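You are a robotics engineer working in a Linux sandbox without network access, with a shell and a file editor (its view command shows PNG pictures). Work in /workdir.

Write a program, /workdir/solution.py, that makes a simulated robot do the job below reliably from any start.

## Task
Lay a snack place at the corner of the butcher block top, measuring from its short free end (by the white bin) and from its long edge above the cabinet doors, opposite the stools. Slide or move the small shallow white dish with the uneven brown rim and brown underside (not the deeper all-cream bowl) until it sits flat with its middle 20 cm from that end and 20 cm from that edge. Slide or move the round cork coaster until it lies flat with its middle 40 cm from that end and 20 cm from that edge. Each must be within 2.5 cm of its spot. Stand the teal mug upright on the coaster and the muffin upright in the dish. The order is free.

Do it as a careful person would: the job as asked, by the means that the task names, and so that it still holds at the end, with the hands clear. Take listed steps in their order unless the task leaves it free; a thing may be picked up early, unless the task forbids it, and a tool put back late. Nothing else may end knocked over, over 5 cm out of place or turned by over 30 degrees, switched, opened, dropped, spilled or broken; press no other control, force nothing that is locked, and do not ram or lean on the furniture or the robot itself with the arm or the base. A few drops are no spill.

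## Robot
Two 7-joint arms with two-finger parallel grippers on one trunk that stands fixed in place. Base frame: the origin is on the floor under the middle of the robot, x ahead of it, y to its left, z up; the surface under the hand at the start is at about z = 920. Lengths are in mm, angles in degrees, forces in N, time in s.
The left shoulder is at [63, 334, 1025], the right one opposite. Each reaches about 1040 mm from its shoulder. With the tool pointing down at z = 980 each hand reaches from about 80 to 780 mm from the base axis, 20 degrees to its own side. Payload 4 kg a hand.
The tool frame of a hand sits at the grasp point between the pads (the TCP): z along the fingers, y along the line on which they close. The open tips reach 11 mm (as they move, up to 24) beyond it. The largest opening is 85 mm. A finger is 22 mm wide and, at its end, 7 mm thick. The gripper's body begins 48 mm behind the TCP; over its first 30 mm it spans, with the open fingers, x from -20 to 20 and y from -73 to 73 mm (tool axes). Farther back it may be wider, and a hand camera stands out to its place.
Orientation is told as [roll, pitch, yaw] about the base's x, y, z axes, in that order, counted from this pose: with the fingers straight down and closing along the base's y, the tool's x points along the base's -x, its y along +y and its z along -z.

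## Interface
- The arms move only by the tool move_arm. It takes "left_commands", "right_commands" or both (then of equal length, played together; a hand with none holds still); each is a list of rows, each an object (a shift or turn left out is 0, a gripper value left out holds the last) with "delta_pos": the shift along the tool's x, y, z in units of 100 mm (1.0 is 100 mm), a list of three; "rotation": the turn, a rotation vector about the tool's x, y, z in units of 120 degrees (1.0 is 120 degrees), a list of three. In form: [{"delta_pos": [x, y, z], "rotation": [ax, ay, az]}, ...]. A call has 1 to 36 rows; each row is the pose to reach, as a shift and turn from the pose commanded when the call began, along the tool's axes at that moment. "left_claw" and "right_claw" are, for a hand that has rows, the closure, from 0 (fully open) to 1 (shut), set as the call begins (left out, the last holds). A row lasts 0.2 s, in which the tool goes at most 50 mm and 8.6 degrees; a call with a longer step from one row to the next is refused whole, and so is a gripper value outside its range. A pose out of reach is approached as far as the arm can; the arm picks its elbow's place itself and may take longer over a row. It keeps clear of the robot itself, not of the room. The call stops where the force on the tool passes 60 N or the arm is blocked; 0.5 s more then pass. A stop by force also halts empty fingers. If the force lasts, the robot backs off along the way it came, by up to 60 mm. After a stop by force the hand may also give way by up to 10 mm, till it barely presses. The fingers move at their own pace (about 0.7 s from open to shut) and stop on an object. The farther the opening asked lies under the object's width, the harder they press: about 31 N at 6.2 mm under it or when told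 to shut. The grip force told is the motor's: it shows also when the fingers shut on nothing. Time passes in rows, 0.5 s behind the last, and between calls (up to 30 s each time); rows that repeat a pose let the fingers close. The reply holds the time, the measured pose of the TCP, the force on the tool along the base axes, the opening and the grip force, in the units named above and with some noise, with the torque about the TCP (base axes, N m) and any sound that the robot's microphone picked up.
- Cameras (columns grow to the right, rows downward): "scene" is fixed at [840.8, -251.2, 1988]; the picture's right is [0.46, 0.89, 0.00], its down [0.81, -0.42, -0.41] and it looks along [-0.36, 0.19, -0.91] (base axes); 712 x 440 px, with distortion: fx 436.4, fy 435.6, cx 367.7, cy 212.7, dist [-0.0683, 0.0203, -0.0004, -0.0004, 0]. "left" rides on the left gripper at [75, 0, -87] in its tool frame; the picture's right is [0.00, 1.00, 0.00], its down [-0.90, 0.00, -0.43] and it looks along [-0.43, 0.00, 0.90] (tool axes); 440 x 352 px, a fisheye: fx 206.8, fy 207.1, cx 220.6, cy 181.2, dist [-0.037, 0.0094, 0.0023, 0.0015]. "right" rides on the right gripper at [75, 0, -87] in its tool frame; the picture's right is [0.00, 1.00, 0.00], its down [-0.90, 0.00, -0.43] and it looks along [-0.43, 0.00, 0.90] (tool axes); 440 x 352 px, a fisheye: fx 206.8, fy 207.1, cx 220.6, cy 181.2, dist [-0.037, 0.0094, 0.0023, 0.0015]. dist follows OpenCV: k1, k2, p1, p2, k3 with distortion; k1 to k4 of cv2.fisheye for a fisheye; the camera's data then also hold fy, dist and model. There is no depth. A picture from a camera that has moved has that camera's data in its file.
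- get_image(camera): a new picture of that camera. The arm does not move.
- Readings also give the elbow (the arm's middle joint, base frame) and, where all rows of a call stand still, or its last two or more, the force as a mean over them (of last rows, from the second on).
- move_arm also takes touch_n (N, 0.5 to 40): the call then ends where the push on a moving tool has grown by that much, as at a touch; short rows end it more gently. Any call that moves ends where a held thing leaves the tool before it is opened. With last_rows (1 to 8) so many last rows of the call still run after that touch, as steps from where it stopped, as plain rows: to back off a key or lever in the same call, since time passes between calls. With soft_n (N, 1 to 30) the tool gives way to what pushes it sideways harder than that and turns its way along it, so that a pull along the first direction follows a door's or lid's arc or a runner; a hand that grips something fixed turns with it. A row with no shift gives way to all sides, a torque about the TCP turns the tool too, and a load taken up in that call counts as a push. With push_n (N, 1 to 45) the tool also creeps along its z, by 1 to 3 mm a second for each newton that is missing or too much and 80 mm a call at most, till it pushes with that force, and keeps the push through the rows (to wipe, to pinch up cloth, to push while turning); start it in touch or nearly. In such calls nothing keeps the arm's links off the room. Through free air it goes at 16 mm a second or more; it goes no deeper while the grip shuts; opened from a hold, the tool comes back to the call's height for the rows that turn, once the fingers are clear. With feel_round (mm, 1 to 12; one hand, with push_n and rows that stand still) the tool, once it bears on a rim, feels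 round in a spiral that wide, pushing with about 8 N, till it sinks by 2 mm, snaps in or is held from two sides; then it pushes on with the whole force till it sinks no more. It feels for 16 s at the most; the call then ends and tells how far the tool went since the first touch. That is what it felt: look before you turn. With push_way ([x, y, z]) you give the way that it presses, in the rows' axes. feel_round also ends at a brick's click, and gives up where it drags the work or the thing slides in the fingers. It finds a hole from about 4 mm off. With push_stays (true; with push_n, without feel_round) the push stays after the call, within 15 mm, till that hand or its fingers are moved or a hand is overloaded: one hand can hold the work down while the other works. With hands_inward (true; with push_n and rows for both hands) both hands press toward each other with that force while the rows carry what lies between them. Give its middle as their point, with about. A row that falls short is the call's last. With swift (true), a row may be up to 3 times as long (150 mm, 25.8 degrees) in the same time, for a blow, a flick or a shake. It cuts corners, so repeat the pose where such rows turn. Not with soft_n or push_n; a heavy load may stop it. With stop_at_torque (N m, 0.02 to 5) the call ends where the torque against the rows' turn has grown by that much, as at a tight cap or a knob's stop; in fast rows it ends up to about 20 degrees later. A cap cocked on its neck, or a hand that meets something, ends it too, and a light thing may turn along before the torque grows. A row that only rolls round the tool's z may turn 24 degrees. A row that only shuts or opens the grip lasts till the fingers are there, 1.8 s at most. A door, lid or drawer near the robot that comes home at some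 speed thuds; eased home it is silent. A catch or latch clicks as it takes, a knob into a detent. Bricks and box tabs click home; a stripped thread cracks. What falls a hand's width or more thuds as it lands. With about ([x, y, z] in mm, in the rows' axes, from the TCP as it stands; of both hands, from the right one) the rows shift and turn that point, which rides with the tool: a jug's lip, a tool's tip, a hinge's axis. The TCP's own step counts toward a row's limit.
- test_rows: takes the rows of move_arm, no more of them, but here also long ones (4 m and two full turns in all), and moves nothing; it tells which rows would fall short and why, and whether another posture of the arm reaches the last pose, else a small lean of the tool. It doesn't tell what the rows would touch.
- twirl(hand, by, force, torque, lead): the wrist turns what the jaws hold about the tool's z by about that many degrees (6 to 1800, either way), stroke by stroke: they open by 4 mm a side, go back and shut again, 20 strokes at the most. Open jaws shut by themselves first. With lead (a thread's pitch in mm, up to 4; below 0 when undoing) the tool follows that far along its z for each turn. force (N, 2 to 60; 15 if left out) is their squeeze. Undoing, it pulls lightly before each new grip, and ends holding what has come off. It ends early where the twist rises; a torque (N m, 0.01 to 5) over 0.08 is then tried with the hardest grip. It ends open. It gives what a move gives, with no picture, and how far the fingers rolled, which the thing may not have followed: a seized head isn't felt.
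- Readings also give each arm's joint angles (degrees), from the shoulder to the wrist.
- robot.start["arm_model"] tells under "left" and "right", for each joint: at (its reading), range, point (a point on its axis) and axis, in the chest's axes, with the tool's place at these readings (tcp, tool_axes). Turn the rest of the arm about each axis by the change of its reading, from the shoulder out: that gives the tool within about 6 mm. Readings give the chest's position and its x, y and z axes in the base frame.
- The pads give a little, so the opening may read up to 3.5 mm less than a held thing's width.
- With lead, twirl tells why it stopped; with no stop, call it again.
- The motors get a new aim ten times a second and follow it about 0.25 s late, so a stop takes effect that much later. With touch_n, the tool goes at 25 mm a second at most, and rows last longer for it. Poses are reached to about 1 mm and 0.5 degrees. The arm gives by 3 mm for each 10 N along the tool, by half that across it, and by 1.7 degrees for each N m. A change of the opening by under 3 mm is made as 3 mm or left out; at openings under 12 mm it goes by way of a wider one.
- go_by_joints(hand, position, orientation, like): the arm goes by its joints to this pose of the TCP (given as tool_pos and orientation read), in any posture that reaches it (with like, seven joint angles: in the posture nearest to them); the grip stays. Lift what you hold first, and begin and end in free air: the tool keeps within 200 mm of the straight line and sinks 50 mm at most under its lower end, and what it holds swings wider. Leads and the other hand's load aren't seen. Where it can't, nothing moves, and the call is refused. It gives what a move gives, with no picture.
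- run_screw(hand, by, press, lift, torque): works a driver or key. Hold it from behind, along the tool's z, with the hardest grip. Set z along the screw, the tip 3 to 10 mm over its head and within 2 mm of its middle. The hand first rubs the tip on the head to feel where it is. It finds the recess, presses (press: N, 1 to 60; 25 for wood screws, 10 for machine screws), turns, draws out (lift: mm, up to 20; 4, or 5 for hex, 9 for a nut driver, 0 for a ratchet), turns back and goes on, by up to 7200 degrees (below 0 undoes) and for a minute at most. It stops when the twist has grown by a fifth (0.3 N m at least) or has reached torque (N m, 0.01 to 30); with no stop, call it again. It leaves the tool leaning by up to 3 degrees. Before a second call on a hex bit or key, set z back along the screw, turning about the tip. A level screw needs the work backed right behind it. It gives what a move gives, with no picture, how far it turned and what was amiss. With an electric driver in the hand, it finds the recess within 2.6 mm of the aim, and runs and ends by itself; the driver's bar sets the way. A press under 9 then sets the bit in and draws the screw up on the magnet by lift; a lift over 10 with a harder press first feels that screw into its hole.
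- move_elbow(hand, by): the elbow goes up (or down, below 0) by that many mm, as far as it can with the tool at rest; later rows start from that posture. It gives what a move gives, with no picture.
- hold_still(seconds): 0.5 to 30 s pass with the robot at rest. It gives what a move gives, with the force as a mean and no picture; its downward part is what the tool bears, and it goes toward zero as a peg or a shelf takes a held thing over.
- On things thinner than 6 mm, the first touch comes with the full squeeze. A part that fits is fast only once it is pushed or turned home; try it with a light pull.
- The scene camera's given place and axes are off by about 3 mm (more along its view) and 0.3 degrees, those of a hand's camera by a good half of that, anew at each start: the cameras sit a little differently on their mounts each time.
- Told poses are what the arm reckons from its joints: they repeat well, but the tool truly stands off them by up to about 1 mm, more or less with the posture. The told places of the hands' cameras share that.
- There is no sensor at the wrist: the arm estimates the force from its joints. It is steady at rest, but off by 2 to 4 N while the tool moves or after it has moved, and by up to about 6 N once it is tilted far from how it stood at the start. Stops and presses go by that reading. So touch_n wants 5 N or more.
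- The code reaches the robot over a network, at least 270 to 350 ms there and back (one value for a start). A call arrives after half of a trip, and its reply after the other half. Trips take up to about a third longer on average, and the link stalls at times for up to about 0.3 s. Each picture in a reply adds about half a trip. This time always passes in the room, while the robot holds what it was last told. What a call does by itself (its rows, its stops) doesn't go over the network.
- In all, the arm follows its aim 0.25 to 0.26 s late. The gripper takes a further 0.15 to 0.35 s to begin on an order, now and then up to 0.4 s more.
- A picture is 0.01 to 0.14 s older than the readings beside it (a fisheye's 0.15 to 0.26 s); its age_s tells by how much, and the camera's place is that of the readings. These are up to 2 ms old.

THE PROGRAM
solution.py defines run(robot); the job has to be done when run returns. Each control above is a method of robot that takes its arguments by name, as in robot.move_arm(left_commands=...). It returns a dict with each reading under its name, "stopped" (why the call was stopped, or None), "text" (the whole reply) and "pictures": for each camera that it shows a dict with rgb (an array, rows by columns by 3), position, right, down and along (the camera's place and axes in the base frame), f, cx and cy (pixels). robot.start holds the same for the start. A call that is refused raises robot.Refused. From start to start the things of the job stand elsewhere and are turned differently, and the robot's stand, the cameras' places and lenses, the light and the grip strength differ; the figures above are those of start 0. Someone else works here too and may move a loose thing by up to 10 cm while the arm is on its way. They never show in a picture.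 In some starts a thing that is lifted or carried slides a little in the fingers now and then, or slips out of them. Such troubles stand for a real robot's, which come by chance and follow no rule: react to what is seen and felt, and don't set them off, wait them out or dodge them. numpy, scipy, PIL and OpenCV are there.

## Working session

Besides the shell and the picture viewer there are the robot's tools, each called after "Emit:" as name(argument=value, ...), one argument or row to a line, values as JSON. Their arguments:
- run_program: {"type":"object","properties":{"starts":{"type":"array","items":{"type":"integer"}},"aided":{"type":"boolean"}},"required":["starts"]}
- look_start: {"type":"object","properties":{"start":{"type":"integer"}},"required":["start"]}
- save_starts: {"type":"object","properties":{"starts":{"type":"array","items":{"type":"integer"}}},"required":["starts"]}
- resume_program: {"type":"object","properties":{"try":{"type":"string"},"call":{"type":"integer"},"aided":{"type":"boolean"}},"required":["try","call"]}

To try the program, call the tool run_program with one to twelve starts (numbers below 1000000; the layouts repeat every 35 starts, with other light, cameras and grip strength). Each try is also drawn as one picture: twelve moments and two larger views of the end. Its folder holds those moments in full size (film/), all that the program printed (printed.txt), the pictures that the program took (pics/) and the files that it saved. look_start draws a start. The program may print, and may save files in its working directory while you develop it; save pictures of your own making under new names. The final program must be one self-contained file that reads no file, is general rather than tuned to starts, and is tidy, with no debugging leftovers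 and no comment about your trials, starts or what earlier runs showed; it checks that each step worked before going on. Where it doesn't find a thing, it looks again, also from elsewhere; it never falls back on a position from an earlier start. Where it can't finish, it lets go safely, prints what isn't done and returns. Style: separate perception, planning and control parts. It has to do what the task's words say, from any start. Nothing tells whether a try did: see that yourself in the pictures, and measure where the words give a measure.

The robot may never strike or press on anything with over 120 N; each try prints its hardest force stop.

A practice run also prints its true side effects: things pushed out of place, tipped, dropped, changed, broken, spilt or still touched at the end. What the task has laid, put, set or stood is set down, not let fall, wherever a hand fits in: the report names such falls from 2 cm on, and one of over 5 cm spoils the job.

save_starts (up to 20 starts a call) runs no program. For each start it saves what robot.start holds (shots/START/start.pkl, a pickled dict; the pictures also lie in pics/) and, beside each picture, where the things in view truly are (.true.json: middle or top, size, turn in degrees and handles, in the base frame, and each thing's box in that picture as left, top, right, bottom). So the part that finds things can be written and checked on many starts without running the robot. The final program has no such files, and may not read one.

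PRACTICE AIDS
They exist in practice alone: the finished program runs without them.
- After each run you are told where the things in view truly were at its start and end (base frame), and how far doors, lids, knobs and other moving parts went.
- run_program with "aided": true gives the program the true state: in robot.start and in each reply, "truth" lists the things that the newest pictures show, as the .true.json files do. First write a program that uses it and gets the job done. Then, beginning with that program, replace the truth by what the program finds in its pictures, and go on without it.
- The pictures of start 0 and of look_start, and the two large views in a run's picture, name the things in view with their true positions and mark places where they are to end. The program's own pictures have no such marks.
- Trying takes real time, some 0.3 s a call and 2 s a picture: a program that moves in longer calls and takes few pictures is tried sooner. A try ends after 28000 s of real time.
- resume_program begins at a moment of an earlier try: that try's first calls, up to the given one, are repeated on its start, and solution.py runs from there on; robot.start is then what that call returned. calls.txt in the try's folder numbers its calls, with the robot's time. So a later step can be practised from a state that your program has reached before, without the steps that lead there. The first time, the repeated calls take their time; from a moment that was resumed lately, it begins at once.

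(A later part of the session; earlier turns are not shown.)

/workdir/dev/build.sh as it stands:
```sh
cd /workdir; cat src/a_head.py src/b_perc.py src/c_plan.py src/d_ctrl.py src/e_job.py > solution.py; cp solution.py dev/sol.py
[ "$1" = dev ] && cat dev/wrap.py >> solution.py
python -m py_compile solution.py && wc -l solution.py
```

```bash
cd /workdir && cat src/c_plan.py src/d_ctrl.py
```

```text
# ======================================================================================
# Planning
# ======================================================================================
# A pose is an array [x, y, z, lean x, lean y, yaw]: the TCP, the way in which the fingers
# lean from straight down (its length in degrees), and the turn about the fingers.

SHOULDERS = {"left": np.array([63.0, 334.0, 1025.0]), "right": np.array([63.0, -334.0, 1025.0])}
UPPER_ARM, FOREARM, WRIST_TO_TCP = 420.0, 314.0, 309.5
WRIST_REACH = (260.0, 714.0)
INNER_REACH = 195.0
TRAVEL_HEIGHT = 160.0
CLUTTER_HEIGHT = 60.0
FINGERS_DOWN = np.diag([-1.0, 1.0, -1.0])
UP = np.array([0.0, 0.0, 1.0, 0.0, 0.0, 0.0])

# How high things are carried.  A muffin that slips has to come clear of the fingers, which
# would otherwise drag it over; over its base, each has to clear the rim.
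CARRY_LIFT = {"dish": 0.0, "coaster": 0.0, "muffin": 44.0, "mug": 15.0}
RIM_LIFT = {"dish": 0.0, "coaster": 0.0, "muffin": 50.0, "mug": 22.0}


def tool_axes(poses):
    """The tool's axes, as columns, for one pose or many."""
    flat = np.radians(np.reshape(poses, (-1, 6)))
    zero = np.zeros(len(flat))
    lean = Rotation.from_rotvec(np.stack([flat[:, 4], -flat[:, 3], zero], -1))
    yaw = Rotation.from_rotvec(np.stack([zero, zero, flat[:, 5]], -1))
    return ((lean * yaw).as_matrix() @ FINGERS_DOWN).reshape(*np.shape(poses)[:-1], 3, 3)


def wrist_of(hand, poses):
    """Where the wrist is, from the shoulder."""
    return poses[..., :3] - SHOULDERS[hand] - WRIST_TO_TCP * tool_axes(poses)[..., 2]


def within_reach(hand, poses):
    span = distance(wrist_of(hand, poses), 0)
    outside = distance(poses[..., :2], SHOULDERS[hand][:2]) > INNER_REACH
    return outside & (span > WRIST_REACH[0]) & (span < WRIST_REACH[1])


def plain_posture(hand, pose):
    """About the joint angles with which an untwisted arm, its elbow up, holds a pose."""
    side = 1 if hand == "right" else -1
    azimuth, wrist = bearing(pose[:2] - SHOULDERS[hand][:2]), wrist_of(hand, pose)
    out, up = wrist[:2] @ unit(azimuth), wrist[2]
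    bend = (out ** 2 + up ** 2 - UPPER_ARM ** 2 - FOREARM ** 2) / (2 * UPPER_ARM * FOREARM)
    elbow = np.degrees(np.arccos(np.clip(bend, -1, 1)))
    shoulder = bearing([up, out]) - bearing([UPPER_ARM, 0] + FOREARM * unit(elbow))
    wrist_bend = 180 - pose[3:5] @ unit(azimuth) - shoulder - elbow
    return np.array([side * azimuth, shoulder, 0, elbow, 0, wrist_bend, side * (pose[5] - azimuth - 180)])


@dataclass(frozen=True)
class Grip:
    """How a hand stands to a thing.  It turns with the arm, so it holds at any place."""
    hand: str
    height: float
    lean: float = 0.0
    skew: float = 0.0   # of the lean, from straight away from the shoulder
    roll: float = 180.0  # at 180 the fingers close across the lean, with the camera ahead
    ahead: float = 0.0  # of the TCP from the thing's middle, along the lean
    aside: float = 0.0  # and to the left of that
    opening: float = 85.0
    closed: float = 0.0

    def heading(self, xy):
        return bearing(xy - SHOULDERS[self.hand][:2]) + self.skew

    def pose(self, xy, lift=0.0, back=0.0):
        """The pose with the thing at xy and lifted, drawn back along the fingers."""
        heading, lean = self.heading(xy), np.radians(self.lean)
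        place = xy + (self.ahead - back * np.sin(lean)) * unit(heading) + self.aside * unit(heading + 90)
        return np.concatenate([at_height(place, self.height + lift + back * np.cos(lean)),
                               self.lean * unit(heading), (heading + self.roll)[..., None]], -1)

    def hover(self, xy, floor=0.0):
        """The pose drawn back to the height at which the hand travels."""
        return self.pose(xy, floor, (TRAVEL_HEIGHT - self.height - floor) / np.cos(np.radians(self.lean)))

    def parts(self):
        """The hand as discs across its axis: x, y, z in the tool's frame, and radius."""
        half = self.opening / 2
        finger = np.array([[0, half + 4, 15, 12], [0, half + 10, -20, 15],
                           [0, half + 10, -48, 22], [0, 48, -70, 24]])
        body = [[0, 0, -48, 25], [0, 0, -85, 45], [0, 0, -150, 50], [75, 0, -80, 28]]
        return np.vstack([finger, finger * [1, -1, 1, 1], body])


def dish_grips(hand, thing):
    """Pinches of the near wall, leaning as that wall does."""
    for lean, skew, roll in itertools.product((22, 30), (0, -25, 25, -50, 50), (90, 270)):
        yield Grip(hand, 40, lean, skew, roll, ahead=-62, opening=38), lean - 22 + abs(skew) / 40


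def coaster_grips(hand, thing):
    """Both fingertips on its face, a little apart."""
    for lean, skew in itertools.product((0, 10, 20, 30), (0, -45, 45, -90, 90)):
        yield Grip(hand, 30, lean, skew, opening=34), lean / 8 + abs(skew) / 60


def muffin_grips(hand, thing):
    """Across the cap at its widest level, best from a heading at which it sits well."""
    for lean, skew in itertools.product(range(12, 61, 6), range(-80, 81, 10)):
        grip = Grip(hand, SHAPES["muffin"].ring_height + 2, lean, skew)
        unease, closed = 0.0, 66.5
        if thing.turn is not None:
            heading = grip.heading(thing.xy) - thing.turn
            unease, closed = min((cost + (wrapped(heading - way) / 8) ** 2, opening)
                                 for way, opening, cost in MUFFIN_HOLDS)
        yield replace(grip, closed=closed), (lean / 20) ** 2 + abs(skew) / 40 + unease


def mug_grips(hand, thing):
    """Pinches of the rim, away from the handle."""
    for lean, skew, side in itertools.product((0, 8, 16, 22), range(-90, 91, 30), (-1, 1)):
        grip = Grip(hand, 78, lean, skew, aside=35 * side, opening=34)
        pinch = grip.heading(thing.xy) + 90 * side
        if thing.turn is not None and abs(wrapped(pinch - thing.turn)) > 55:
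            yield grip, (lean / 10) ** 2 + abs(skew) / 60


# The ways to take each thing, each with a cost for how awkward it is.
GRIPS = {"dish": dish_grips, "coaster": coaster_grips, "muffin": muffin_grips, "mug": mug_grips}


def look_pose(xy, height, back=220.0):
    """A hand, and its pose, for a look from above at something of a height at xy."""
    hand = min(SHOULDERS, key=lambda side: distance(xy, SHOULDERS[side][:2]))
    shoulder = SHOULDERS[hand][:2]
    way, span = unit(bearing(xy - shoulder)), max(distance(xy, shoulder), INNER_REACH + 25)
    for short, lean in itertools.product((0, 100, 200, 400), (14, 8, 2, 20, 26, 32, 38, 44, 50)):
        pose = Grip(hand, height, lean).pose(shoulder + (span - short) * way, back=back)
        if within_reach(hand, pose):
            return hand, pose
    raise Setback("a place to be looked at is out of reach")


def park_pose(hand):
    """Beside the trunk, where the arm hides nothing from the scene camera."""
    place = SHOULDERS[hand][:2] + 440 * unit(66 * np.sign(SHOULDERS[hand][1]))
    return Grip(hand, 270).pose(place)


def discs_of(name, thing):
    """A thing as upright cylinders: middle, radius, height of the top."""
    shape = SHAPES[name]
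    top = thing.floor + shape.height
    if name != "mug":
        return [(thing.xy, shape.radius, top)]
    if thing.turn is None:
        return [(thing.xy, HANDLE_REACH, top)]
    return [(thing.xy, shape.radius, top), (thing.xy + (HANDLE_REACH - 18) * unit(thing.turn), 18, top)]


class Room:
    """The free space on the top: what the clutter and the given things leave."""

    def __init__(self, top, grid, clutter, things):
        self.top, self.grid = top, grid
        self.to_clutter = np.full(grid.shape, 1e3)
        if clutter.any():
            self.to_clutter = ndimage.distance_transform_edt(~clutter) * grid.step
        self.discs = [disc for name, thing in things.items() for disc in discs_of(name, thing)]

    def gap(self, xy, radius, bottom):
        """The gap to the nearest obstacle of a cylinder whose foot is at the height `bottom`."""
        spans = [(self.to_clutter[self.grid.cell(xy)], CLUTTER_HEIGHT)]
        spans += [(distance(xy, middle) - size, top) for middle, size, top in self.discs]
        return np.min([np.where(bottom > top, np.hypot(np.maximum(span - radius, 0), 2 * (bottom - top)),
                                span - radius) for span, top in spans], axis=0)

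    def crowding(self, name, thing, grip, xy):
        """A cost for how tight it is for the thing and the hand that holds it, at places xy."""
        lift = CARRY_LIFT[name]
        gaps = [self.top.inset(xy) - SHAPES[name].radius]
        turn = grip.heading(xy) - grip.heading(thing.xy)
        for middle, radius, _ in discs_of(name, thing):
            arm = distance(middle, thing.xy) * unit(bearing(middle - thing.xy) + turn)
            gaps.append(self.gap(xy + arm, radius, lift))
        poses = grip.pose(xy, thing.floor)
        axes = tool_axes(poses)
        for *centre, radius in grip.parts():
            point = poses[..., :3] + axes @ centre
            bottom = point[..., 2] - TOP_Z - radius * np.sin(np.radians(grip.lean))
            gaps.append(self.gap(point[..., :2], radius, bottom))
        gaps = np.array(gaps)
        return (4 * ramp(gaps, 45, 0) ** 2 + 60 * ramp(gaps, 6, -24)).sum(0)


def find_route(name, thing, grip, goal, room):
    """The best smooth curve on which to take a thing to its goal, and its cost."""
    grid = Grid(np.minimum(thing.xy, goal) - 260, np.maximum(thing.xy, goal) + 260, 8.0)
    toll = 1 + room.crowding(name, thing, grip, grid.xy)
    toll += 1e3 * ~within_reach(grip.hand, grip.pose(grid.xy, CARRY_LIFT[name]))
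    ways = unit(bearing(goal - thing.xy) + np.arange(0.0, 360.0, 15.0))
    lengths = np.array([distance(goal, thing.xy) / 3, 60.0, 170.0, 330.0])
    pulls = (lengths[:, None, None] * ways).reshape(-1, 2)
    t = np.linspace(0.0, 1.0, 48)[:, None]
    curves = ((1 - t) ** 3 * thing.xy + 3 * (1 - t) ** 2 * t * (thing.xy + pulls[:, None, None])
              + 3 * (1 - t) * t ** 2 * (goal - pulls[None, :, None]) + t ** 3 * goal).reshape(-1, len(t), 2)
    costs = (distance(curves[:, 1:], curves[:, :-1]) * toll[grid.cell(curves[:, 1:])]).sum(1)
    return curves[costs.argmin()], costs.min()


def choose_grip(name, thing, goal, room, failed):
    """The grip that best takes a thing to its goal; those like a failed one cost more."""
    ends, ranked = np.array([thing.xy, goal]), []
    for grip, cost in itertools.chain(*(GRIPS[name](hand, thing) for hand in SHOULDERS)):
        poses = np.array([grip.hover(ends), grip.pose(ends), grip.pose(ends, RIM_LIFT[name])])
        if within_reach(grip.hand, poses).all():
            cost += room.crowding(name, thing, grip, ends).sum()
            cost += sum(3 * ramp(abs(wrapped(grip.heading(thing.xy) - way)), 40, 0) for way in failed)
            ranked.append((cost, grip))
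    if not ranked:
        return None
    ranked = sorted(ranked, key=lambda entry: entry[0])[:6]
    costs = [cost + find_route(name, thing, grip, goal, room)[1] / 100 for cost, grip in ranked]
    return ranked[int(np.argmin(costs))][1]


def free_place(name, near, room):
    """A place close to `near` where the named thing is out of the way of both spots."""
    places = Grid.around(near, 300.0, 10.0).xy.reshape(-1, 2)
    radius = HANDLE_REACH if name == "mug" else SHAPES[name].radius
    gaps = [room.gap(places, radius, 0.0), room.top.inset(places) - radius]
    gaps += [distance(places, room.top.place(*spot)) - SHAPES[base].radius - radius
             for base, spot in SPOTS.items()]
    return places[(distance(places, near) + 2e3 * ramp(np.min(gaps, axis=0), 70, -30)).argmin()]


def unmet_goals(top, things):
    """The things that aren't yet where they belong, in the order in which they are seen to."""
    unmet = []
    for load, base in BASE_OF.items():
        loaded = load in things and things[load].floor > 0
        if base not in things or distance(things[base].xy, top.place(*SPOTS[base])) > (17 if loaded else 10):
            unmet.append(base)
        slack = {"muffin": 16, "mug": 13}[load]
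        if not (loaded and base in things and distance(things[load].xy, things[base].xy) < slack):
            unmet.append(load)
    return unmet


def in_the_way(base, spot, things):
    """A thing that rests on the base or stands on its spot, if there is one."""
    for name, thing in things.items():
        on_it = BASE_OF.get(name) == base and thing.floor > 0
        on_spot = any(distance(middle, spot) < radius + SHAPES[base].radius + 5
                      for middle, radius, _ in discs_of(name, thing))
        if name != base and (on_it or on_spot):
            return name
    return None


# ======================================================================================
# Control
# ======================================================================================

FULL_OPENING = 85.0
MAX_ROWS = 36


def paced(poses, step):
    """Rows along a chain of poses that start and end gently and stay within `step` mm."""
    changes = np.diff(poses, axis=0)
    turns = distance(changes[:, 3:5], 0) + np.abs(changes[:, 5])
    efforts = np.maximum(distance(changes[:, :3], 0) / step, turns / 7.5) + 1e-6
    along = np.concatenate([[0.0], efforts.cumsum()])
    t = np.linspace(0.0, 1.0, int(np.ceil(1.4 * along[-1])) + 1)[1:]
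    marks = (t - 0.06 * np.sin(2 * np.pi * t)) * along[-1]
    return np.stack([np.interp(marks, along, column) for column in poses.T], -1)


def swing(hand, start, end):
    """Poses from start to end round the shoulder, never nearer to it than the ends are."""
    shoulder = SHOULDERS[hand][:2]
    t = np.linspace(0.0, 1.0, 30)
    ends = np.array([start, end])
    azimuths = bearing(ends[:, :2] - shoulder)
    leans = (ends[:, 3] + 1j * ends[:, 4]) * np.exp(-1j * np.radians(azimuths))
    azimuth, span, z, lean, yaw = (a + (b - a) * t for a, b in (
        azimuths, distance(ends[:, :2], shoulder), ends[:, 2], leans, ends[:, 5]))
    lean = lean * np.exp(1j * np.radians(azimuth))
    return np.column_stack([shoulder + span[:, None] * unit(azimuth), z, lean.real, lean.imag, yaw])


class Arms:
    """Moves the hands by poses in the base frame; only one is ever out over the top."""

    def __init__(self, robot):
        self.robot, self.reading = robot, robot.start
        self.aims = {hand: self.measured(hand) for hand in SHOULDERS}

    def measured(self, hand):
        position = np.asarray(self.reading[f"{hand}_tool_pos"], float)
        turn = Rotation.from_euler("xyz", self.reading[f"{hand}_orientation"], degrees=True)
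        fingers = turn.apply([0.0, 0.0, -1.0])
        lean = np.degrees(np.arccos(np.clip(-fingers[2], -1, 1))) * unit(bearing(fingers))
        upright = Rotation.from_rotvec([-lean[1], lean[0], 0.0], degrees=True) * turn
        azimuth = bearing(position - SHOULDERS[hand])
        yaw = azimuth + (bearing(upright.apply([1.0, 0.0, 0.0])) - azimuth) % 360
        return np.array([*position, *lean, yaw])

    def pose(self, hand):
        """Where the hand is, turned as it was last told unless it plainly is otherwise."""
        pose = self.measured(hand)
        if np.abs(pose[3:] - self.aims[hand][3:]).max() < 1.2:
            pose[3:] = self.aims[hand][3:]
        return pose

    def width(self, hand):
        return self.reading[f"{hand}_width"]

    def squeeze(self, hand):
        return self.reading[f"{hand}_finger_force"]

    def view(self, camera):
        picture = self.robot.get_image(camera=camera)["pictures"][camera]
        return View(picture, self.width(camera) if camera in SHOULDERS else None)

    def play(self, hand, poses, opening=None, **options):
        """Run through poses, one a row; returns why it stopped early, or None."""
        if opening is not None:
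            options[f"{hand}_claw"] = float(np.clip(1 - opening / FULL_OPENING, 0, 1))
        for batch in np.array_split(poses, -(-len(poses) // MAX_ROWS)):
            start = self.pose(hand)
            axes = tool_axes(start)
            shifts = (batch[:, :3] - start[:3]) @ axes / 100
            turns = Rotation.from_matrix(axes.T @ tool_axes(batch)).as_rotvec(degrees=True) / 120
            rows = [{"delta_pos": shift.tolist(), "rotation": turn.tolist()}
                    for shift, turn in zip(shifts, turns)]
            try:
                self.reading = self.robot.move_arm(**{f"{hand}_commands": rows}, **options)
            except self.robot.Refused as refusal:
                raise Setback(f"a move was refused: {refusal}") from refusal
            self.aims[hand] = batch[-1]
            if self.reading["stopped"]:
                self.aims[hand] = batch[distance(batch[:, :3], self.measured(hand)[:3]).argmin()]
                return self.reading["stopped"]
        return None

    def follow(self, hand, poses, step, **options):
        """Go through a pose or a chain of them; returns why it stopped early, or None."""
        return self.play(hand, paced(np.vstack([self.pose(hand), poses]), step), **options)

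    def go(self, hand, poses, step, **options):
        """As follow, but the hand has to get there."""
        stopped = self.follow(hand, poses, step, **options)
        if stopped or distance(self.measured(hand)[:3], np.reshape(poses, (-1, 6))[-1, :3]) > 10:
            raise Setback(f"the {hand} hand didn't get where it was sent: {stopped or 'it fell short'}")

    def stay(self, hand, rows=1, **options):
        """Keep the pose while the fingers move or a push builds up."""
        return self.play(hand, np.tile(self.pose(hand), (rows, 1)), **options)

    def withdraw(self, hand):
        """Draw the hand back along its fingers to the height at which it travels."""
        for _ in range(6):
            pose = self.pose(hand)
            fingers, rise = tool_axes(pose)[:, 2], TOP_Z + TRAVEL_HEIGHT - pose[2]
            if rise < 12:
                return
            pose[:3] += fingers * rise / min(fingers[2], -0.4)
            if self.follow(hand, pose, 25):
                break
        raise Setback(f"the {hand} hand didn't come clear")

    def go_by_joints(self, hand, pose):
        """Go to a pose in the arm's plain posture, which undoes what rows have twisted."""
        turn = Rotation.from_matrix(tool_axes(pose) @ FINGERS_DOWN).as_euler("xyz", degrees=True)
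        try:
            self.reading = self.robot.go_by_joints(hand=hand, position=pose[:3].tolist(),
                                                   orientation=turn.tolist(),
                                                   like=plain_posture(hand, pose).tolist())
        except self.robot.Refused:
            self.go(hand, swing(hand, self.pose(hand), pose), 46)
        self.aims[hand] = pose
        if self.reading["stopped"]:
            raise Setback(f"the {hand} arm was stopped on its way: {self.reading['stopped']}")

    def fly(self, hand, pose, opening=FULL_OPENING):
        """Go round the shoulder to a pose, in legs that are each nearly straight."""
        self.withdraw(hand)
        path = swing(hand, self.pose(hand), pose)
        sweep = np.ptp(bearing(path[:, :2] - SHOULDERS[hand][:2]))
        for stop in np.linspace(0, len(path) - 1, int(sweep // 65) + 2).astype(int)[1:]:
            self.go_by_joints(hand, path[stop])
        self.go(hand, pose, 25, opening=opening)

    def park(self, hands=tuple(SHOULDERS)):
        for hand in hands:
            if distance(self.measured(hand)[:3], park_pose(hand)[:3]) > 10:
                self.fly(hand, park_pose(hand))

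    def travel(self, hand, pose, opening=FULL_OPENING):
        """Bring one hand, above everything on the top, to a pose; the other is parked first."""
        self.park([other for other in SHOULDERS if other != hand])
        self.fly(hand, pose, opening)
```

```bash
cd /workdir && cat src/e_job.py
```

```text
# ======================================================================================
# The job
# ======================================================================================

MAX_ROUNDS = 20
LAST_LOOK = {"dish": 60.0, "muffin": 60.0, "coaster": 35.0, "mug": 55.0}  # short of the grip
WAITING_DISTANCE = 145.0  # from the middle of a base, where a carried thing is still clear of it
GOAL_WORDS = {"dish": "the dish on its spot", "muffin": "the muffin upright in the dish",
              "coaster": "the coaster on its spot", "mug": "the mug upright on the coaster"}


class Lookout:
    """Keeps track of where the top and the things are, and points the cameras to find out."""

    def __init__(self, arms):
        self.arms = arms
        self.top = self.grid = self.clutter = None
        self.things = {}

    def look_at(self, xy, height, **options):
        hand, pose = look_pose(xy, height, **options)
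        self.arms.travel(hand, pose)
        return self.arms.view(hand)

    def find_top(self, scene):
        """Measure the corner from close by till two views agree; search the edge if need be."""
        shoulder = SHOULDERS["left"][:2]
        guess = fit_top(scene, shoulder + [200, 50], 350.0, 5.0)[0].corner
        corners = [guess]
        for left in (100, 300, -100, 200, 0, 400):
            view = self.look_at(Top(guess, 0.0).place(150, 130), 0.0, back=260.0)
            top, shown = fit_top(view, guess, 160.0, 2.0)
            if shown < 70:
                guess = shoulder + [200, left]
            elif distance(top.corner, corners).min() < 25:
                return top
            else:
                guess = top.corner
                corners.append(guess)
        raise Setback("the corner of the top wasn't found")

    def locate(self, name, guesses):
        """Find a thing with a hand's camera: at the guesses, or else anywhere on the top."""
        sweep = [self.top.place(end, edge) for edge in (170, 470) for end in (200, 480, 760, 1040)]
        self.things.pop(name, None)
        for guess in [*guesses, *sweep]:
            view = self.look_at(guess, SHAPES[name].ring_height)
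            thing = sight(name, view, guess, 220, self.things)
            if thing and distance(thing.xy, guess) > 50:
                view = self.look_at(thing.xy, SHAPES[name].ring_height)
            thing = thing and sight(name, view, thing.xy, 30, self.things)
            if thing:
                self.things[name] = thing
                return

    def covered(self, name):
        """Whether this is the coaster with the mug on it."""
        return name == "coaster" and "mug" in self.things and self.things["mug"].floor > 0

    def unmoved(self, name, found):
        """Whether the scene camera's candidates bear out where a thing is known to be."""
        if name not in self.things:
            return False
        gaps = [(score, distance(xy, self.things[name].xy)) for score, xy in found]
        if self.covered(name):
            return not any(score > 0.65 and gap > 25 for score, gap in gaps)
        return any(score > 0.3 and gap < 25 for score, gap in gaps)

    def survey(self):
        """Look over the whole top, and closely at each thing that isn't where it was known to be."""
        self.arms.park()
        scene = self.arms.view("scene")
        self.top = self.top or self.find_top(scene)
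        corners = np.array([self.top.place(end, edge) for end in (-80, 1250) for edge in (-80, 800)])
        grid = Grid(corners.min(0), corners.max(0), 2.0)
        for name in ("dish", "muffin", "mug", "coaster"):
            found = candidates(name, scene, grid, self.top.inset(grid.xy) > 0)[:2]
            if not self.unmoved(name, found):
                known = [(0.5, self.things[name].xy)] if name in self.things else []
                self.locate(name, [xy for _, xy in sorted(found + known, key=lambda guess: -guess[0])])
        self.settle()
        self.grid = Grid(corners.min(0), corners.max(0), 4.0)
        self.clutter = clutter_in(scene, self.grid, self.top, self.things)

    def settle(self):
        """Work out anew which things stand on their bases."""
        for name, thing in self.things.items():
            self.things[name] = replace(thing, floor=floor_under(name, thing.xy, self.things))

    def inspect(self):
        """Measure every thing again from close by."""
        for name in list(self.things):
            if not self.covered(name):
                self.locate(name, [self.things[name].xy])
        self.settle()

    def confirm(self, name, view):
        """Refine a thing's place from a view; it has to stand about as it was taken to."""
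        old = self.things.pop(name)
        new = sight(name, view, old.xy, 16, self.things)
        if new is None:
            raise Setback(f"the {name} is no longer where it was seen")
        if name == "muffin" and new.turn is not None and (
                old.turn is None or abs(wrapped(2 * (new.turn - old.turn))) > 30):
            self.things[name] = new
            raise Setback("the muffin is turned otherwise than it seemed")
        self.things[name] = replace(new, turn=old.turn)
        return self.things[name]

    def confirm_base(self, load, view):
        """See that the base is still there, by the view of the hand that carries its load."""
        base = BASE_OF[load]
        near, others = self.things[base].xy, {k: v for k, v in self.things.items() if k != load}
        if sight(base, view, near, 15, others):
            return
        scene = self.arms.view("scene")
        if not sight(base, scene, near, 25, others) and any(
                sight(base, each, near, 130, others) for each in (view, scene)):
            del self.things[base]
            raise Setback(f"the {base} is no longer where it was seen")

    def room(self, *leave_out):
        things = {name: thing for name, thing in self.things.items() if name not in leave_out}
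        return Room(self.top, self.grid, self.clutter, things)


class Move:
    """Takes one thing to a goal with one grip."""

    def __init__(self, arms, lookout, name, goal, grip, room):
        self.arms, self.lookout = arms, lookout
        self.name, self.goal, self.grip, self.room = name, goal, grip, room
        self.hand, self.thing = grip.hand, lookout.things[name]
        self.touched = False

    def run(self):
        self.arms.travel(self.hand, self.grip.hover(self.thing.xy, self.thing.floor), self.grip.opening)
        try:
            self.close_in()
            route, _ = find_route(self.name, self.thing, self.grip, self.goal, self.room)
            self.touched = True
            self.take()
            self.bring(route)
        finally:
            self.arms.stay(self.hand, opening=self.grip.opening)
            self.arms.withdraw(self.hand)

    def close_in(self):
        """Look at the thing from the hover and again from just short of the grip."""
        for back in (LAST_LOOK[self.name], LAST_LOOK[self.name] - 8):
            self.thing = self.lookout.confirm(self.name, self.arms.view(self.hand))
            self.arms.go(self.hand, self.grip.pose(self.thing.xy, self.thing.floor, back), 20)

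    def reach_in(self):
        pose = self.grip.pose(self.thing.xy, self.thing.floor)
        self.arms.follow(self.hand, pose, 10, touch_n=8)
        if distance(self.arms.measured(self.hand)[:3], pose[:3]) > 6:
            raise Setback(f"the fingers met something on their way to the {self.name}")

    def take(self):
        """Shut the fingers on a wall of the thing."""
        self.reach_in()
        self.arms.stay(self.hand, opening=self.grip.closed)
        if not self.holds():
            raise Setback(f"the fingers didn't get the {self.name}'s wall")

    def holds(self):
        return 2.5 < self.arms.width(self.hand) < 14

    def bring(self, route, step=22, **options):
        """Slide the thing along the route, the hand staying at the height at which it is."""
        poses = self.grip.pose(route[1:])
        poses[:, 2] = self.arms.measured(self.hand)[2]
        self.arms.go(self.hand, poses, step, **options)


class Drag(Move):
    """Presses the fingertips on a flat thing and draws it along."""

    def push(self):
        down = tool_axes(self.grip.pose(self.thing.xy)).T @ [0.0, 0.0, -1.0]
        return {"push_n": 10, "push_way": down.tolist()}

    def take(self):
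        self.arms.go(self.hand, self.grip.pose(self.thing.xy, 12.0), 10)
        if not self.arms.follow(self.hand, self.grip.pose(self.thing.xy, -5.0), 3, touch_n=6):
            raise Setback(f"the fingertips didn't meet the {self.name}")
        self.arms.stay(self.hand, 6, **self.push())

    def bring(self, route):
        super().bring(route, 18, **self.push())
        self.arms.follow(self.hand, self.arms.pose(self.hand) + 15 * UP, 8)


class Carry(Move):
    """Carries a thing low over the top, a little higher where it crosses the rim of its base."""

    def bring(self, route):
        start, end = self.thing.floor, floor_under(self.name, self.goal, self.lookout.things)
        low = start + CARRY_LIFT[self.name]
        high = low if start == end else RIM_LIFT[self.name]
        try:
            self.haul(route[:1], low, 8)
            self.check_hold()
            if end > start:
                route = self.approach_base(route, low)
            if high > low:
                self.haul(route[:1], high, 14)
                self.check_hold()
        except Setback:
            self.set_down(start)
            raise
        self.haul(route[1:], high, 26)
        self.set_down(end)

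    def approach_base(self, route, lift):
        """Go till just short of the base and look at it; returns the way that is left."""
        last = max(np.argmax(distance(route, self.goal) < WAITING_DISTANCE) - 1, 0)
        self.haul(route[:last + 1], lift, 26)
        self.lookout.confirm_base(self.name, self.check_hold())
        return np.linspace(route[last], self.goal, 8)

    def haul(self, places, lift, step):
        """Take the thing through places, going on after a stop if it is still held."""
        poses = self.grip.pose(places, lift)
        for _ in range(4):
            self.arms.follow(self.hand, poses, step)
            if not self.holds():
                raise Setback(f"the {self.name} slipped out of the fingers")
            gaps = distance(poses[:, :3], self.arms.measured(self.hand)[:3])
            if gaps[-1] < 4:
                return
            poses = poses[min(gaps.argmin() + 1, len(poses) - 1):]
        raise Setback(f"the {self.name} couldn't be taken along its way")

    def check_hold(self):
        """See that the thing sits in the fingers as it should; returns the hand's view."""
        return self.arms.view(self.hand)

    def resting_pose(self, floor):
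        pose = self.arms.pose(self.hand)
        pose[2] = TOP_Z + self.grip.height + floor
        return pose

    def set_down(self, floor):
        """Lower the thing till it meets what lies at the height `floor`."""
        rest = self.resting_pose(floor)
        for _ in range(2):
            if self.holds() and self.arms.pose(self.hand)[2] > rest[2] + 3:
                self.arms.follow(self.hand, rest - 12 * UP, 2.5, touch_n=5)


class GentleCarry(Carry):
    """Carries a soft thing, held just hard enough to bear it and watched for slipping."""

    first_view = None

    def take(self):
        self.reach_in()
        self.close_to(self.grip.closed)
        if self.arms.squeeze(self.hand) < 1.3:
            self.close_to(self.grip.closed - 3.2)
        if self.arms.squeeze(self.hand) < 0.8:
            raise Setback(f"the fingers didn't get the {self.name}")
        self.first_view = self.arms.view(self.hand)

    def close_to(self, opening):
        """Close the fingers, and wait till the thing has settled between them."""
        self.arms.stay(self.hand, opening=opening)
        for _ in range(6):
            before = self.arms.squeeze(self.hand)
            if not self.arms.stay(self.hand, 2) and abs(self.arms.squeeze(self.hand) - before) < 1:
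                return

    def slip(self, view):
        top = at_height(self.thing.xy, self.thing.floor + SHAPES[self.name].height - 5)
        return shift_in_hand(self.first_view, view, top)

    def holds(self):
        """So light a grip is hard to feel; in doubt, the camera tells."""
        return self.arms.squeeze(self.hand) > 1.1 or self.slip(self.arms.view(self.hand)) < 15

    def check_hold(self):
        view = self.arms.view(self.hand)
        if self.slip(view) > 6:
            raise Setback(f"the {self.name} shifted in the fingers")
        return view

    def set_down(self, floor):
        """It is too soft to be felt landing, so it is lowered by measure, less what it slipped."""
        if self.holds():
            rest = self.resting_pose(floor + min(self.slip(self.arms.view(self.hand)), 10.0))
            for _ in range(3):
                if not (self.arms.follow(self.hand, rest, 8) and self.holds()):
                    return


MOVES = {"dish": Move, "coaster": Drag, "mug": Carry, "muffin": GentleCarry}


class Job:
    """Sees to one thing after another, always going on from what the cameras show."""

    def __init__(self, robot):
        self.arms = Arms(robot)
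        self.lookout = Lookout(self.arms)
        self.failed_ways = {name: [] for name in SHAPES}

    def unmet(self):
        top = self.lookout.top
        return unmet_goals(top, self.lookout.things) if top else list(SHAPES)

    def run(self):
        """Look, see to the next thing that is out of place, and so on till all is checked."""
        checked = False
        for _ in range(MAX_ROUNDS):
            try:
                self.lookout.survey()
                if self.advance():
                    checked = False
                elif checked:
                    return
                else:
                    self.lookout.inspect()
                    checked = True
            except Setback as setback:
                print(f"Looking afresh: {setback}.")
                checked = False

    def advance(self):
        """Make the next move; False if there is none that can be made."""
        things, top = self.lookout.things, self.lookout.top
        unmet = self.unmet()
        for name in unmet:
            if name not in things or BASE_OF.get(name) in unmet:
                continue
            goal = things[BASE_OF[name]].xy if name in BASE_OF else top.place(*SPOTS[name])
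            blocker = in_the_way(name, goal, things) if name in SPOTS else None
            if blocker:
                name, goal = blocker, free_place(blocker, things[blocker].xy, self.lookout.room(blocker))
            if self.move(name, goal):
                return True
        return False

    def move(self, name, goal):
        """Move a thing to a goal, or toward it if no one grip reaches both places."""
        thing = self.lookout.things[name]
        on_base = thing.floor > 0 or floor_under(name, goal, self.lookout.things) > 0
        room = self.lookout.room(name, BASE_OF[name] if on_base else None)
        grip = choose_grip(name, thing, goal, room, self.failed_ways[name])
        if grip is None:
            room = self.lookout.room(name)
            goal = free_place(name, (thing.xy + goal) / 2, room)
            grip = choose_grip(name, thing, goal, room, self.failed_ways[name])
        if grip is None:
            return False
        move = MOVES[name](self.arms, self.lookout, name, goal, grip, room)
        try:
            move.run()
        except Setback:
            if move.touched:
                self.failed_ways[name].append(grip.heading(thing.xy))
                del self.lookout.things[name]
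            raise
        self.lookout.locate(name, [goal])
        return True


def run(robot):
    job = Job(robot)
    job.run()
    try:
        job.arms.park()
    except Setback as setback:
        print(f"The hands aren't parked: {setback}.")
    unmet = job.unmet()
    print("Not done: " + "; ".join(GOAL_WORDS[name] for name in unmet) + "." if unmet
          else "The snack place is laid.")
```

```bash
cd /workdir && bash dev/build.sh dev && ls runs | tail -5
```

```text
1269 solution.py
026_start20
026_start22
026_start27
026_start51
026_start58
```

Emit:
run_program(
  starts=[2,100,101,102,103,104,120,121,122,123,125,130],
  aided=true,
)

```text
start 2: the program ran to its end; ended at 284 s after 144 calls; force stops 0; side effects: none; picture: runs/027_start2/film.png
truly, at the start (base frame, mm): game dish middle [518.0, 254.0, 941.0], turned 133.0 degrees; butcher block top top [780.0, -170.0, 920.0], turned 90.0 degrees; coaster middle [660.0, -150.0, 923.0], turned 90.0 degrees; mug middle [493.0, -252.0, 968.0], turned -76.0 degrees; muffin middle [806.0, 4.0, 957.0], turned -156.0 degrees; sponge middle [610.0, -240.0, 934.0]
truly, at the end (base frame, mm): game dish middle [475.0, 358.0, 941.0], turned 145.0 degrees; butcher block top top [780.0, -170.0, 920.0], turned 90.0 degrees; coaster middle [473.0, 157.0, 923.0], turned 123.0 degrees; mug middle [491.0, 148.0, 975.0], turned -33.0 degrees; muffin middle [478.0, 358.0, 964.0], turned -128.0 degrees; jerky pouch middle [415.0, -1005.0, 1020.0], turned -180.0 degrees; wooden catch-all bowl middle [415.0, -1050.0, 970.0], turned 90.0 degrees
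The snack place is laid.

start 100: the program ran to its end; ended at 310 s after 154 calls; force stops 0; side effects: none; picture: runs/027_start100/film.png
truly, at the start (base frame, mm): game dish middle [576.0, -8.0, 941.0], turned 96.0 degrees; butcher block top top [780.0, -220.0, 920.0], turned 90.0 degrees; coaster middle [660.0, -200.0, 923.0], turned 90.0 degrees; mug middle [376.0, -323.0, 968.0], turned -124.0 degrees; muffin middle [754.0, 148.0, 957.0], turned -159.0 degrees; sponge middle [610.0, -290.0, 934.0]; spoon middle [721.0, -390.0, 923.0], turned 98.0 degrees
truly, at the end (base frame, mm): game dish middle [472.0, 310.0, 941.0], turned 125.0 degrees; butcher block top top [780.0, -220.0, 920.0], turned 90.0 degrees; coaster middle [477.0, 105.0, 923.0], turned 124.0 degrees; mug middle [479.0, 87.0, 975.0], turned -84.0 degrees; muffin middle [473.0, 312.0, 964.0], turned -147.0 degrees
The snack place is laid.

start 101: the program ran to its end; ended at 330 s after 165 calls; force stops 0; side effects: none; picture: runs/027_start101/film.png
truly, at the start (base frame, mm): game dish middle [497.0, -60.0, 941.0], turned 163.0 degrees; butcher block top top [780.0, -220.0, 920.0], turned 90.0 degrees; coaster middle [660.0, -200.0, 923.0], turned 90.0 degrees; mug middle [381.0, -301.0, 968.0], turned -36.0 degrees; muffin middle [679.0, -49.0, 957.0], turned -167.0 degrees; sponge middle [610.0, -290.0, 934.0]
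truly, at the end (base frame, mm): game dish middle [477.0, 310.0, 941.0], turned -159.0 degrees; butcher block top top [780.0, -220.0, 920.0], turned 90.0 degrees; coaster middle [477.0, 107.0, 923.0], turned 124.0 degrees; mug middle [496.0, 109.0, 975.0], turned 3.0 degrees; muffin middle [478.0, 309.0, 964.0], turned -136.0 degrees
Looking afresh: the muffin is no longer where it was seen.
The snack place is laid.

start 102: the program ran to its end; ended at 938 s after 515 calls; force stops 0; side effects: muffin tipped; picture: runs/027_start102/film.png
truly, at the start (base frame, mm): game dish middle [605.0, 155.0, 941.0], turned 71.0 degrees; butcher block top top [780.0, -270.0, 920.0], turned 90.0 degrees; coaster middle [660.0, -250.0, 923.0], turned 90.0 degrees; mug middle [454.0, -99.0, 968.0], turned -42.0 degrees; muffin middle [815.0, -318.0, 957.0], turned -1.0 degrees; sponge middle [610.0, -340.0, 934.0]; spoon middle [721.0, -440.0, 923.0], turned 98.0 degrees
truly, at the end (base frame, mm): game dish middle [478.0, 258.0, 941.0], turned 79.0 degrees; butcher block top top [780.0, -270.0, 920.0], turned 90.0 degrees; coaster middle [472.0, 54.0, 923.0], turned 126.0 degrees; mug middle [488.0, 47.0, 975.0], turned -25.0 degrees; muffin middle [673.0, -139.0, 952.0], turned 61.0 degrees; jerky pouch middle [415.0, -1105.0, 1020.0], turned -180.0 degrees
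Looking afresh: the muffin slipped out of the fingers.
Looking afresh: the mug is no longer where it was seen.
Looking afresh: the muffin is no longer where it was seen.
Not done: the muffin upright in the dish.

start 103: the program ran to its end; ended at 332 s after 169 calls; force stops 0; side effects: none; picture: runs/027_start103/film.png
truly, at the start (base frame, mm): game dish middle [579.0, 225.0, 941.0], turned 147.0 degrees; butcher block top top [730.0, -320.0, 920.0], turned 90.0 degrees; coaster middle [610.0, -300.0, 923.0], turned 90.0 degrees; mug middle [462.0, -182.0, 968.0], turned -31.0 degrees; muffin middle [791.0, -57.0, 957.0], turned -90.0 degrees; sponge middle [560.0, -390.0, 934.0]
truly, at the end (base frame, mm): game dish middle [420.0, 210.0, 941.0], turned 140.0 degrees; butcher block top top [730.0, -320.0, 920.0], turned 90.0 degrees; coaster middle [416.0, 7.0, 923.0], turned 130.0 degrees; mug middle [436.0, 6.0, 975.0], turned -10.0 degrees; muffin middle [423.0, 216.0, 964.0], turned -51.0 degrees
Looking afresh: the dish is no longer where it was seen.
The snack place is laid.

start 104: the program ran to its end; ended at 335 s after 168 calls; force stops 0; side effects: none; picture: runs/027_start104/film.png
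truly, at the start (base frame, mm): game dish middle [494.0, -64.0, 941.0], turned -60.0 degrees; butcher block top top [780.0, -320.0, 920.0], turned 90.0 degrees; coaster middle [660.0, -300.0, 923.0], turned 90.0 degrees; mug middle [417.0, -333.0, 968.0], turned -160.0 degrees; muffin middle [687.0, -73.0, 957.0], turned -41.0 degrees; sponge middle [610.0, -390.0, 934.0]
truly, at the end (base frame, mm): game dish middle [477.0, 209.0, 941.0], turned -34.0 degrees; butcher block top top [780.0, -320.0, 920.0], turned 90.0 degrees; coaster middle [468.0, 9.0, 923.0], turned 125.0 degrees; mug middle [462.0, -5.0, 975.0], turned -122.0 degrees; muffin middle [479.0, 213.0, 964.0], turned -20.0 degrees
The snack place is laid.

start 120: the program ran to its end; ended at 286 s after 147 calls; force stops 0; side effects: none; picture: runs/027_start120/film.png
truly, at the start (base frame, mm): game dish middle [589.0, 170.0, 941.0], turned 60.0 degrees; butcher block top top [730.0, -270.0, 920.0], turned 90.0 degrees; coaster middle [610.0, -250.0, 923.0], turned 90.0 degrees; mug middle [300.0, -441.0, 968.0], turned 90.0 degrees; muffin middle [779.0, -21.0, 957.0], turned 128.0 degrees; sponge middle [560.0, -340.0, 934.0]; spoon middle [671.0, -440.0, 923.0], turned 98.0 degrees
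truly, at the end (base frame, mm): game dish middle [424.0, 260.0, 941.0], turned 63.0 degrees; butcher block top top [730.0, -270.0, 920.0], turned 90.0 degrees; coaster middle [421.0, 54.0, 923.0], turned 128.0 degrees; mug middle [407.0, 57.0, 975.0], turned 164.0 degrees; muffin middle [428.0, 260.0, 964.0], turned 143.0 degrees
The snack place is laid.

start 121: the program ran to its end; ended at 328 s after 163 calls; force stops 0; side effects: none; picture: runs/027_start121/film.png
truly, at the start (base frame, mm): game dish middle [461.0, 193.0, 941.0], turned -158.0 degrees; butcher block top top [780.0, -220.0, 920.0], turned 90.0 degrees; coaster middle [660.0, -200.0, 923.0], turned 90.0 degrees; mug middle [486.0, -418.0, 968.0], turned 86.0 degrees; muffin middle [844.0, 63.0, 957.0], turned 106.0 degrees; sponge middle [610.0, -290.0, 934.0]; spoon middle [721.0, -390.0, 923.0], turned 98.0 degrees
truly, at the end (base frame, mm): game dish middle [474.0, 311.0, 941.0], turned -147.0 degrees; butcher block top top [780.0, -220.0, 920.0], turned 90.0 degrees; coaster middle [472.0, 108.0, 923.0], turned 124.0 degrees; mug middle [458.0, 119.0, 975.0], turned 149.0 degrees; muffin middle [477.0, 313.0, 964.0], turned 138.0 degrees
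Looking afresh: the dish is no longer where it was seen.
The snack place is laid.

start 122: the program ran to its end; ended at 304 s after 143 calls; force stops 0; side effects: none; picture: runs/027_start122/film.png
truly, at the start (base frame, mm): game dish middle [661.0, -74.0, 941.0], turned -107.0 degrees; butcher block top top [780.0, -370.0, 920.0], turned 90.0 degrees; coaster middle [660.0, -350.0, 923.0], turned 90.0 degrees; mug middle [405.0, -627.0, 968.0], turned -68.0 degrees; muffin middle [824.0, -312.0, 957.0], turned -180.0 degrees; sponge middle [610.0, -440.0, 934.0]; spoon middle [721.0, -540.0, 923.0], turned 98.0 degrees
truly, at the end (base frame, mm): game dish middle [476.0, 160.0, 941.0], turned -97.0 degrees; butcher block top top [780.0, -370.0, 920.0], turned 90.0 degrees; coaster middle [483.0, -40.0, 923.0], turned 125.0 degrees; mug middle [500.0, -40.0, 975.0], turned 9.0 degrees; muffin middle [479.0, 164.0, 964.0], turned -130.0 degrees
The snack place is laid.

start 123: the program ran to its end; ended at 332 s after 170 calls; force stops 0; side effects: none; picture: runs/027_start123/film.png
truly, at the start (base frame, mm): game dish middle [727.0, -8.0, 941.0], turned 38.0 degrees; butcher block top top [780.0, -320.0, 920.0], turned 90.0 degrees; coaster middle [660.0, -300.0, 923.0], turned 90.0 degrees; mug middle [518.0, -128.0, 968.0], turned 116.0 degrees; muffin middle [812.0, -205.0, 957.0], turned 2.0 degrees
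truly, at the end (base frame, mm): game dish middle [475.0, 207.0, 941.0], turned 47.0 degrees; butcher block top top [780.0, -320.0, 920.0], turned 90.0 degrees; coaster middle [475.0, 7.0, 923.0], turned 126.0 degrees; mug middle [464.0, 21.0, 975.0], turned 135.0 degrees; muffin middle [478.0, 210.0, 964.0], turned 45.0 degrees
Looking afresh: the fingertips didn't meet the coaster.
The snack place is laid.

start 125: the program ran to its end; ended at 384 s after 187 calls; force stops 0; side effects: none; picture: runs/027_start125/film.png
truly, at the start (base frame, mm): game dish middle [484.0, 65.0, 941.0], turned 128.0 degrees; butcher block top top [680.0, -220.0, 920.0], turned 90.0 degrees; coaster middle [560.0, -200.0, 923.0], turned 90.0 degrees; mug middle [327.0, -383.0, 968.0], turned -159.0 degrees; muffin middle [705.0, -186.0, 957.0], turned 63.0 degrees; sponge middle [510.0, -290.0, 934.0]; spoon middle [621.0, -390.0, 923.0], turned 98.0 degrees
truly, at the end (base frame, mm): game dish middle [369.0, 313.0, 941.0], turned 148.0 degrees; butcher block top top [680.0, -220.0, 920.0], turned 90.0 degrees; coaster middle [365.0, 112.0, 923.0], turned 130.0 degrees; mug middle [363.0, 93.0, 975.0], turned -95.0 degrees; muffin middle [369.0, 313.0, 964.0], turned 115.0 degrees; jerky pouch middle [315.0, -1055.0, 1020.0], turned -180.0 degrees; wooden catch-all bowl middle [315.0, -1100.0, 970.0], turned 90.0 degrees
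Looking afresh: the coaster is no longer where it was seen.
The snack place is laid.

start 130: the program ran to its end; ended at 396 s after 210 calls; force stops 0; side effects: none; picture: runs/027_start130/film.png
truly, at the start (base frame, mm): game dish middle [610.0, 324.0, 941.0], turned 172.0 degrees; butcher block top top [830.0, -170.0, 920.0], turned 90.0 degrees; coaster middle [710.0, -150.0, 923.0], turned 90.0 degrees; mug middle [599.0, -407.0, 968.0], turned -16.0 degrees; muffin middle [726.0, 15.0, 957.0], turned 154.0 degrees; sponge middle [660.0, -240.0, 934.0]; spoon middle [771.0, -340.0, 923.0], turned 98.0 degrees
truly, at the end (base frame, mm): game dish middle [526.0, 355.0, 941.0], turned 171.0 degrees; butcher block top top [830.0, -170.0, 920.0], turned 90.0 degrees; coaster middle [520.0, 153.0, 923.0], turned 121.0 degrees; mug middle [537.0, 163.0, 975.0], turned 33.0 degrees; muffin middle [527.0, 357.0, 964.0], turned -175.0 degrees; jerky pouch middle [465.0, -1005.0, 1020.0], turned -180.0 degrees
Looking afresh: the muffin is no longer where it was seen.
Looking afresh: the muffin shifted in the fingers.
Looking afresh: the muffin slipped out of the fingers.
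The snack place is laid.
```

```bash
cd /workdir && cat dev/seg.sh && grep -nE "GRIP|SHIFT|STOP|PRINT|REFUSED|SHORT" runs/027_start102/log.txt | cut -c1-220 | head -40; bash dev/seg.sh runs/027_start102 muffin 2>&1 | cut -c1-230 | head -50
```

```text
# usage: seg.sh run name [n]  : the lines from closing on to release, for each grip of the thing
awk -v N="$2" '/GRIP/{f=($2==N); g=0; if(f)print} f&&/touch_n/{g=1} f&&g&&/rows=|SHIFT|PRINT/{print} /joints/{g=0}' runs/$1/log.txt | sed -E 's/ +/ /g; s/j3 -?[0-9]+//; s/\| [a-z]+//; s/(left|right) rows//; s/stopped in row//; s/(left|right)_claw/c/' | cut -c1-165 | head -${3:-60}
50:GRIP dish [605.3 156.5] [473.4 257.7] ('left', 22, 0, 90, 0.0, 0.0) rel False
85:GRIP muffin [ 816.3 -320.5] [479.4 258.7] ('right', 24, 20, 180.0, 0.0, 67.2) rel 339
103:SHIFT 1.0
104:  #63 t=129.9 right rows=29 {} [666.3, -62.1, 1013.9] F [2.2, 0.9, 1.7] w 67.2 0.0 j3 -11 | muffin [ 673. -139.] z952.0 tilt76 yaw61.0 STOP stopped in row 17 (right hand): the held thing left the tool; the commanded 
106:SHIFT inf
108:SHIFT inf
111:PRINT Looking afresh: the muffin slipped out of the fingers.
180:GRIP coaster [ 662.3 -252.5] [471.7  57.7] ('right', 0, 0, 180.0, 0.0, 0.0) rel False
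192:  #127 t=240.5 right rows=8 {'touch_n': 6} [662.3, -252.3, 950.2] F [-0.4, 0.0, 3.6] w 34.4 0.1 j3 -1 | coaster [ 660. -250.] z923.0 tilt0 yaw90.0 STOP stopped in row 8 (right hand): the force on the tool changed by 
277:GRIP mug [446.3 -88.5] [471.7  54.7] ('left', 0, 0, 180.0, -35, 0.0) rel 4
291:PRINT Looking afresh: the mug is no longer where it was seen.
367:GRIP mug [409.3 -47.5] [471.7  54.7] ('left', 0, 0, 180.0, -35, 0.0) rel 12
395:  #277 t=512.5 left rows=16 {'touch_n': 5} [451.6, 26.0, 1006.5] F [-1.7, -0.4, -1.8] w 6.4 39.7 j3 2 | mug [470.3  56.2] z975.0 tilt1 yaw-25.0 STOP stopped in row 11 (left hand): the force on the tool changed by as 
565:GRIP muffin [ 698.1 -481.7] [479.4 258.7] ('right', 24, -50, 180.0, 0.0, 66.5) rel False
571:PRINT Looking afresh: the muffin is no longer where it was seen.
726:PRINT Not done: the muffin upright in the dish.
awk: fatal: cannot open file `runs/runs/027_start102/log.txt' for reading: No such file or directory
```

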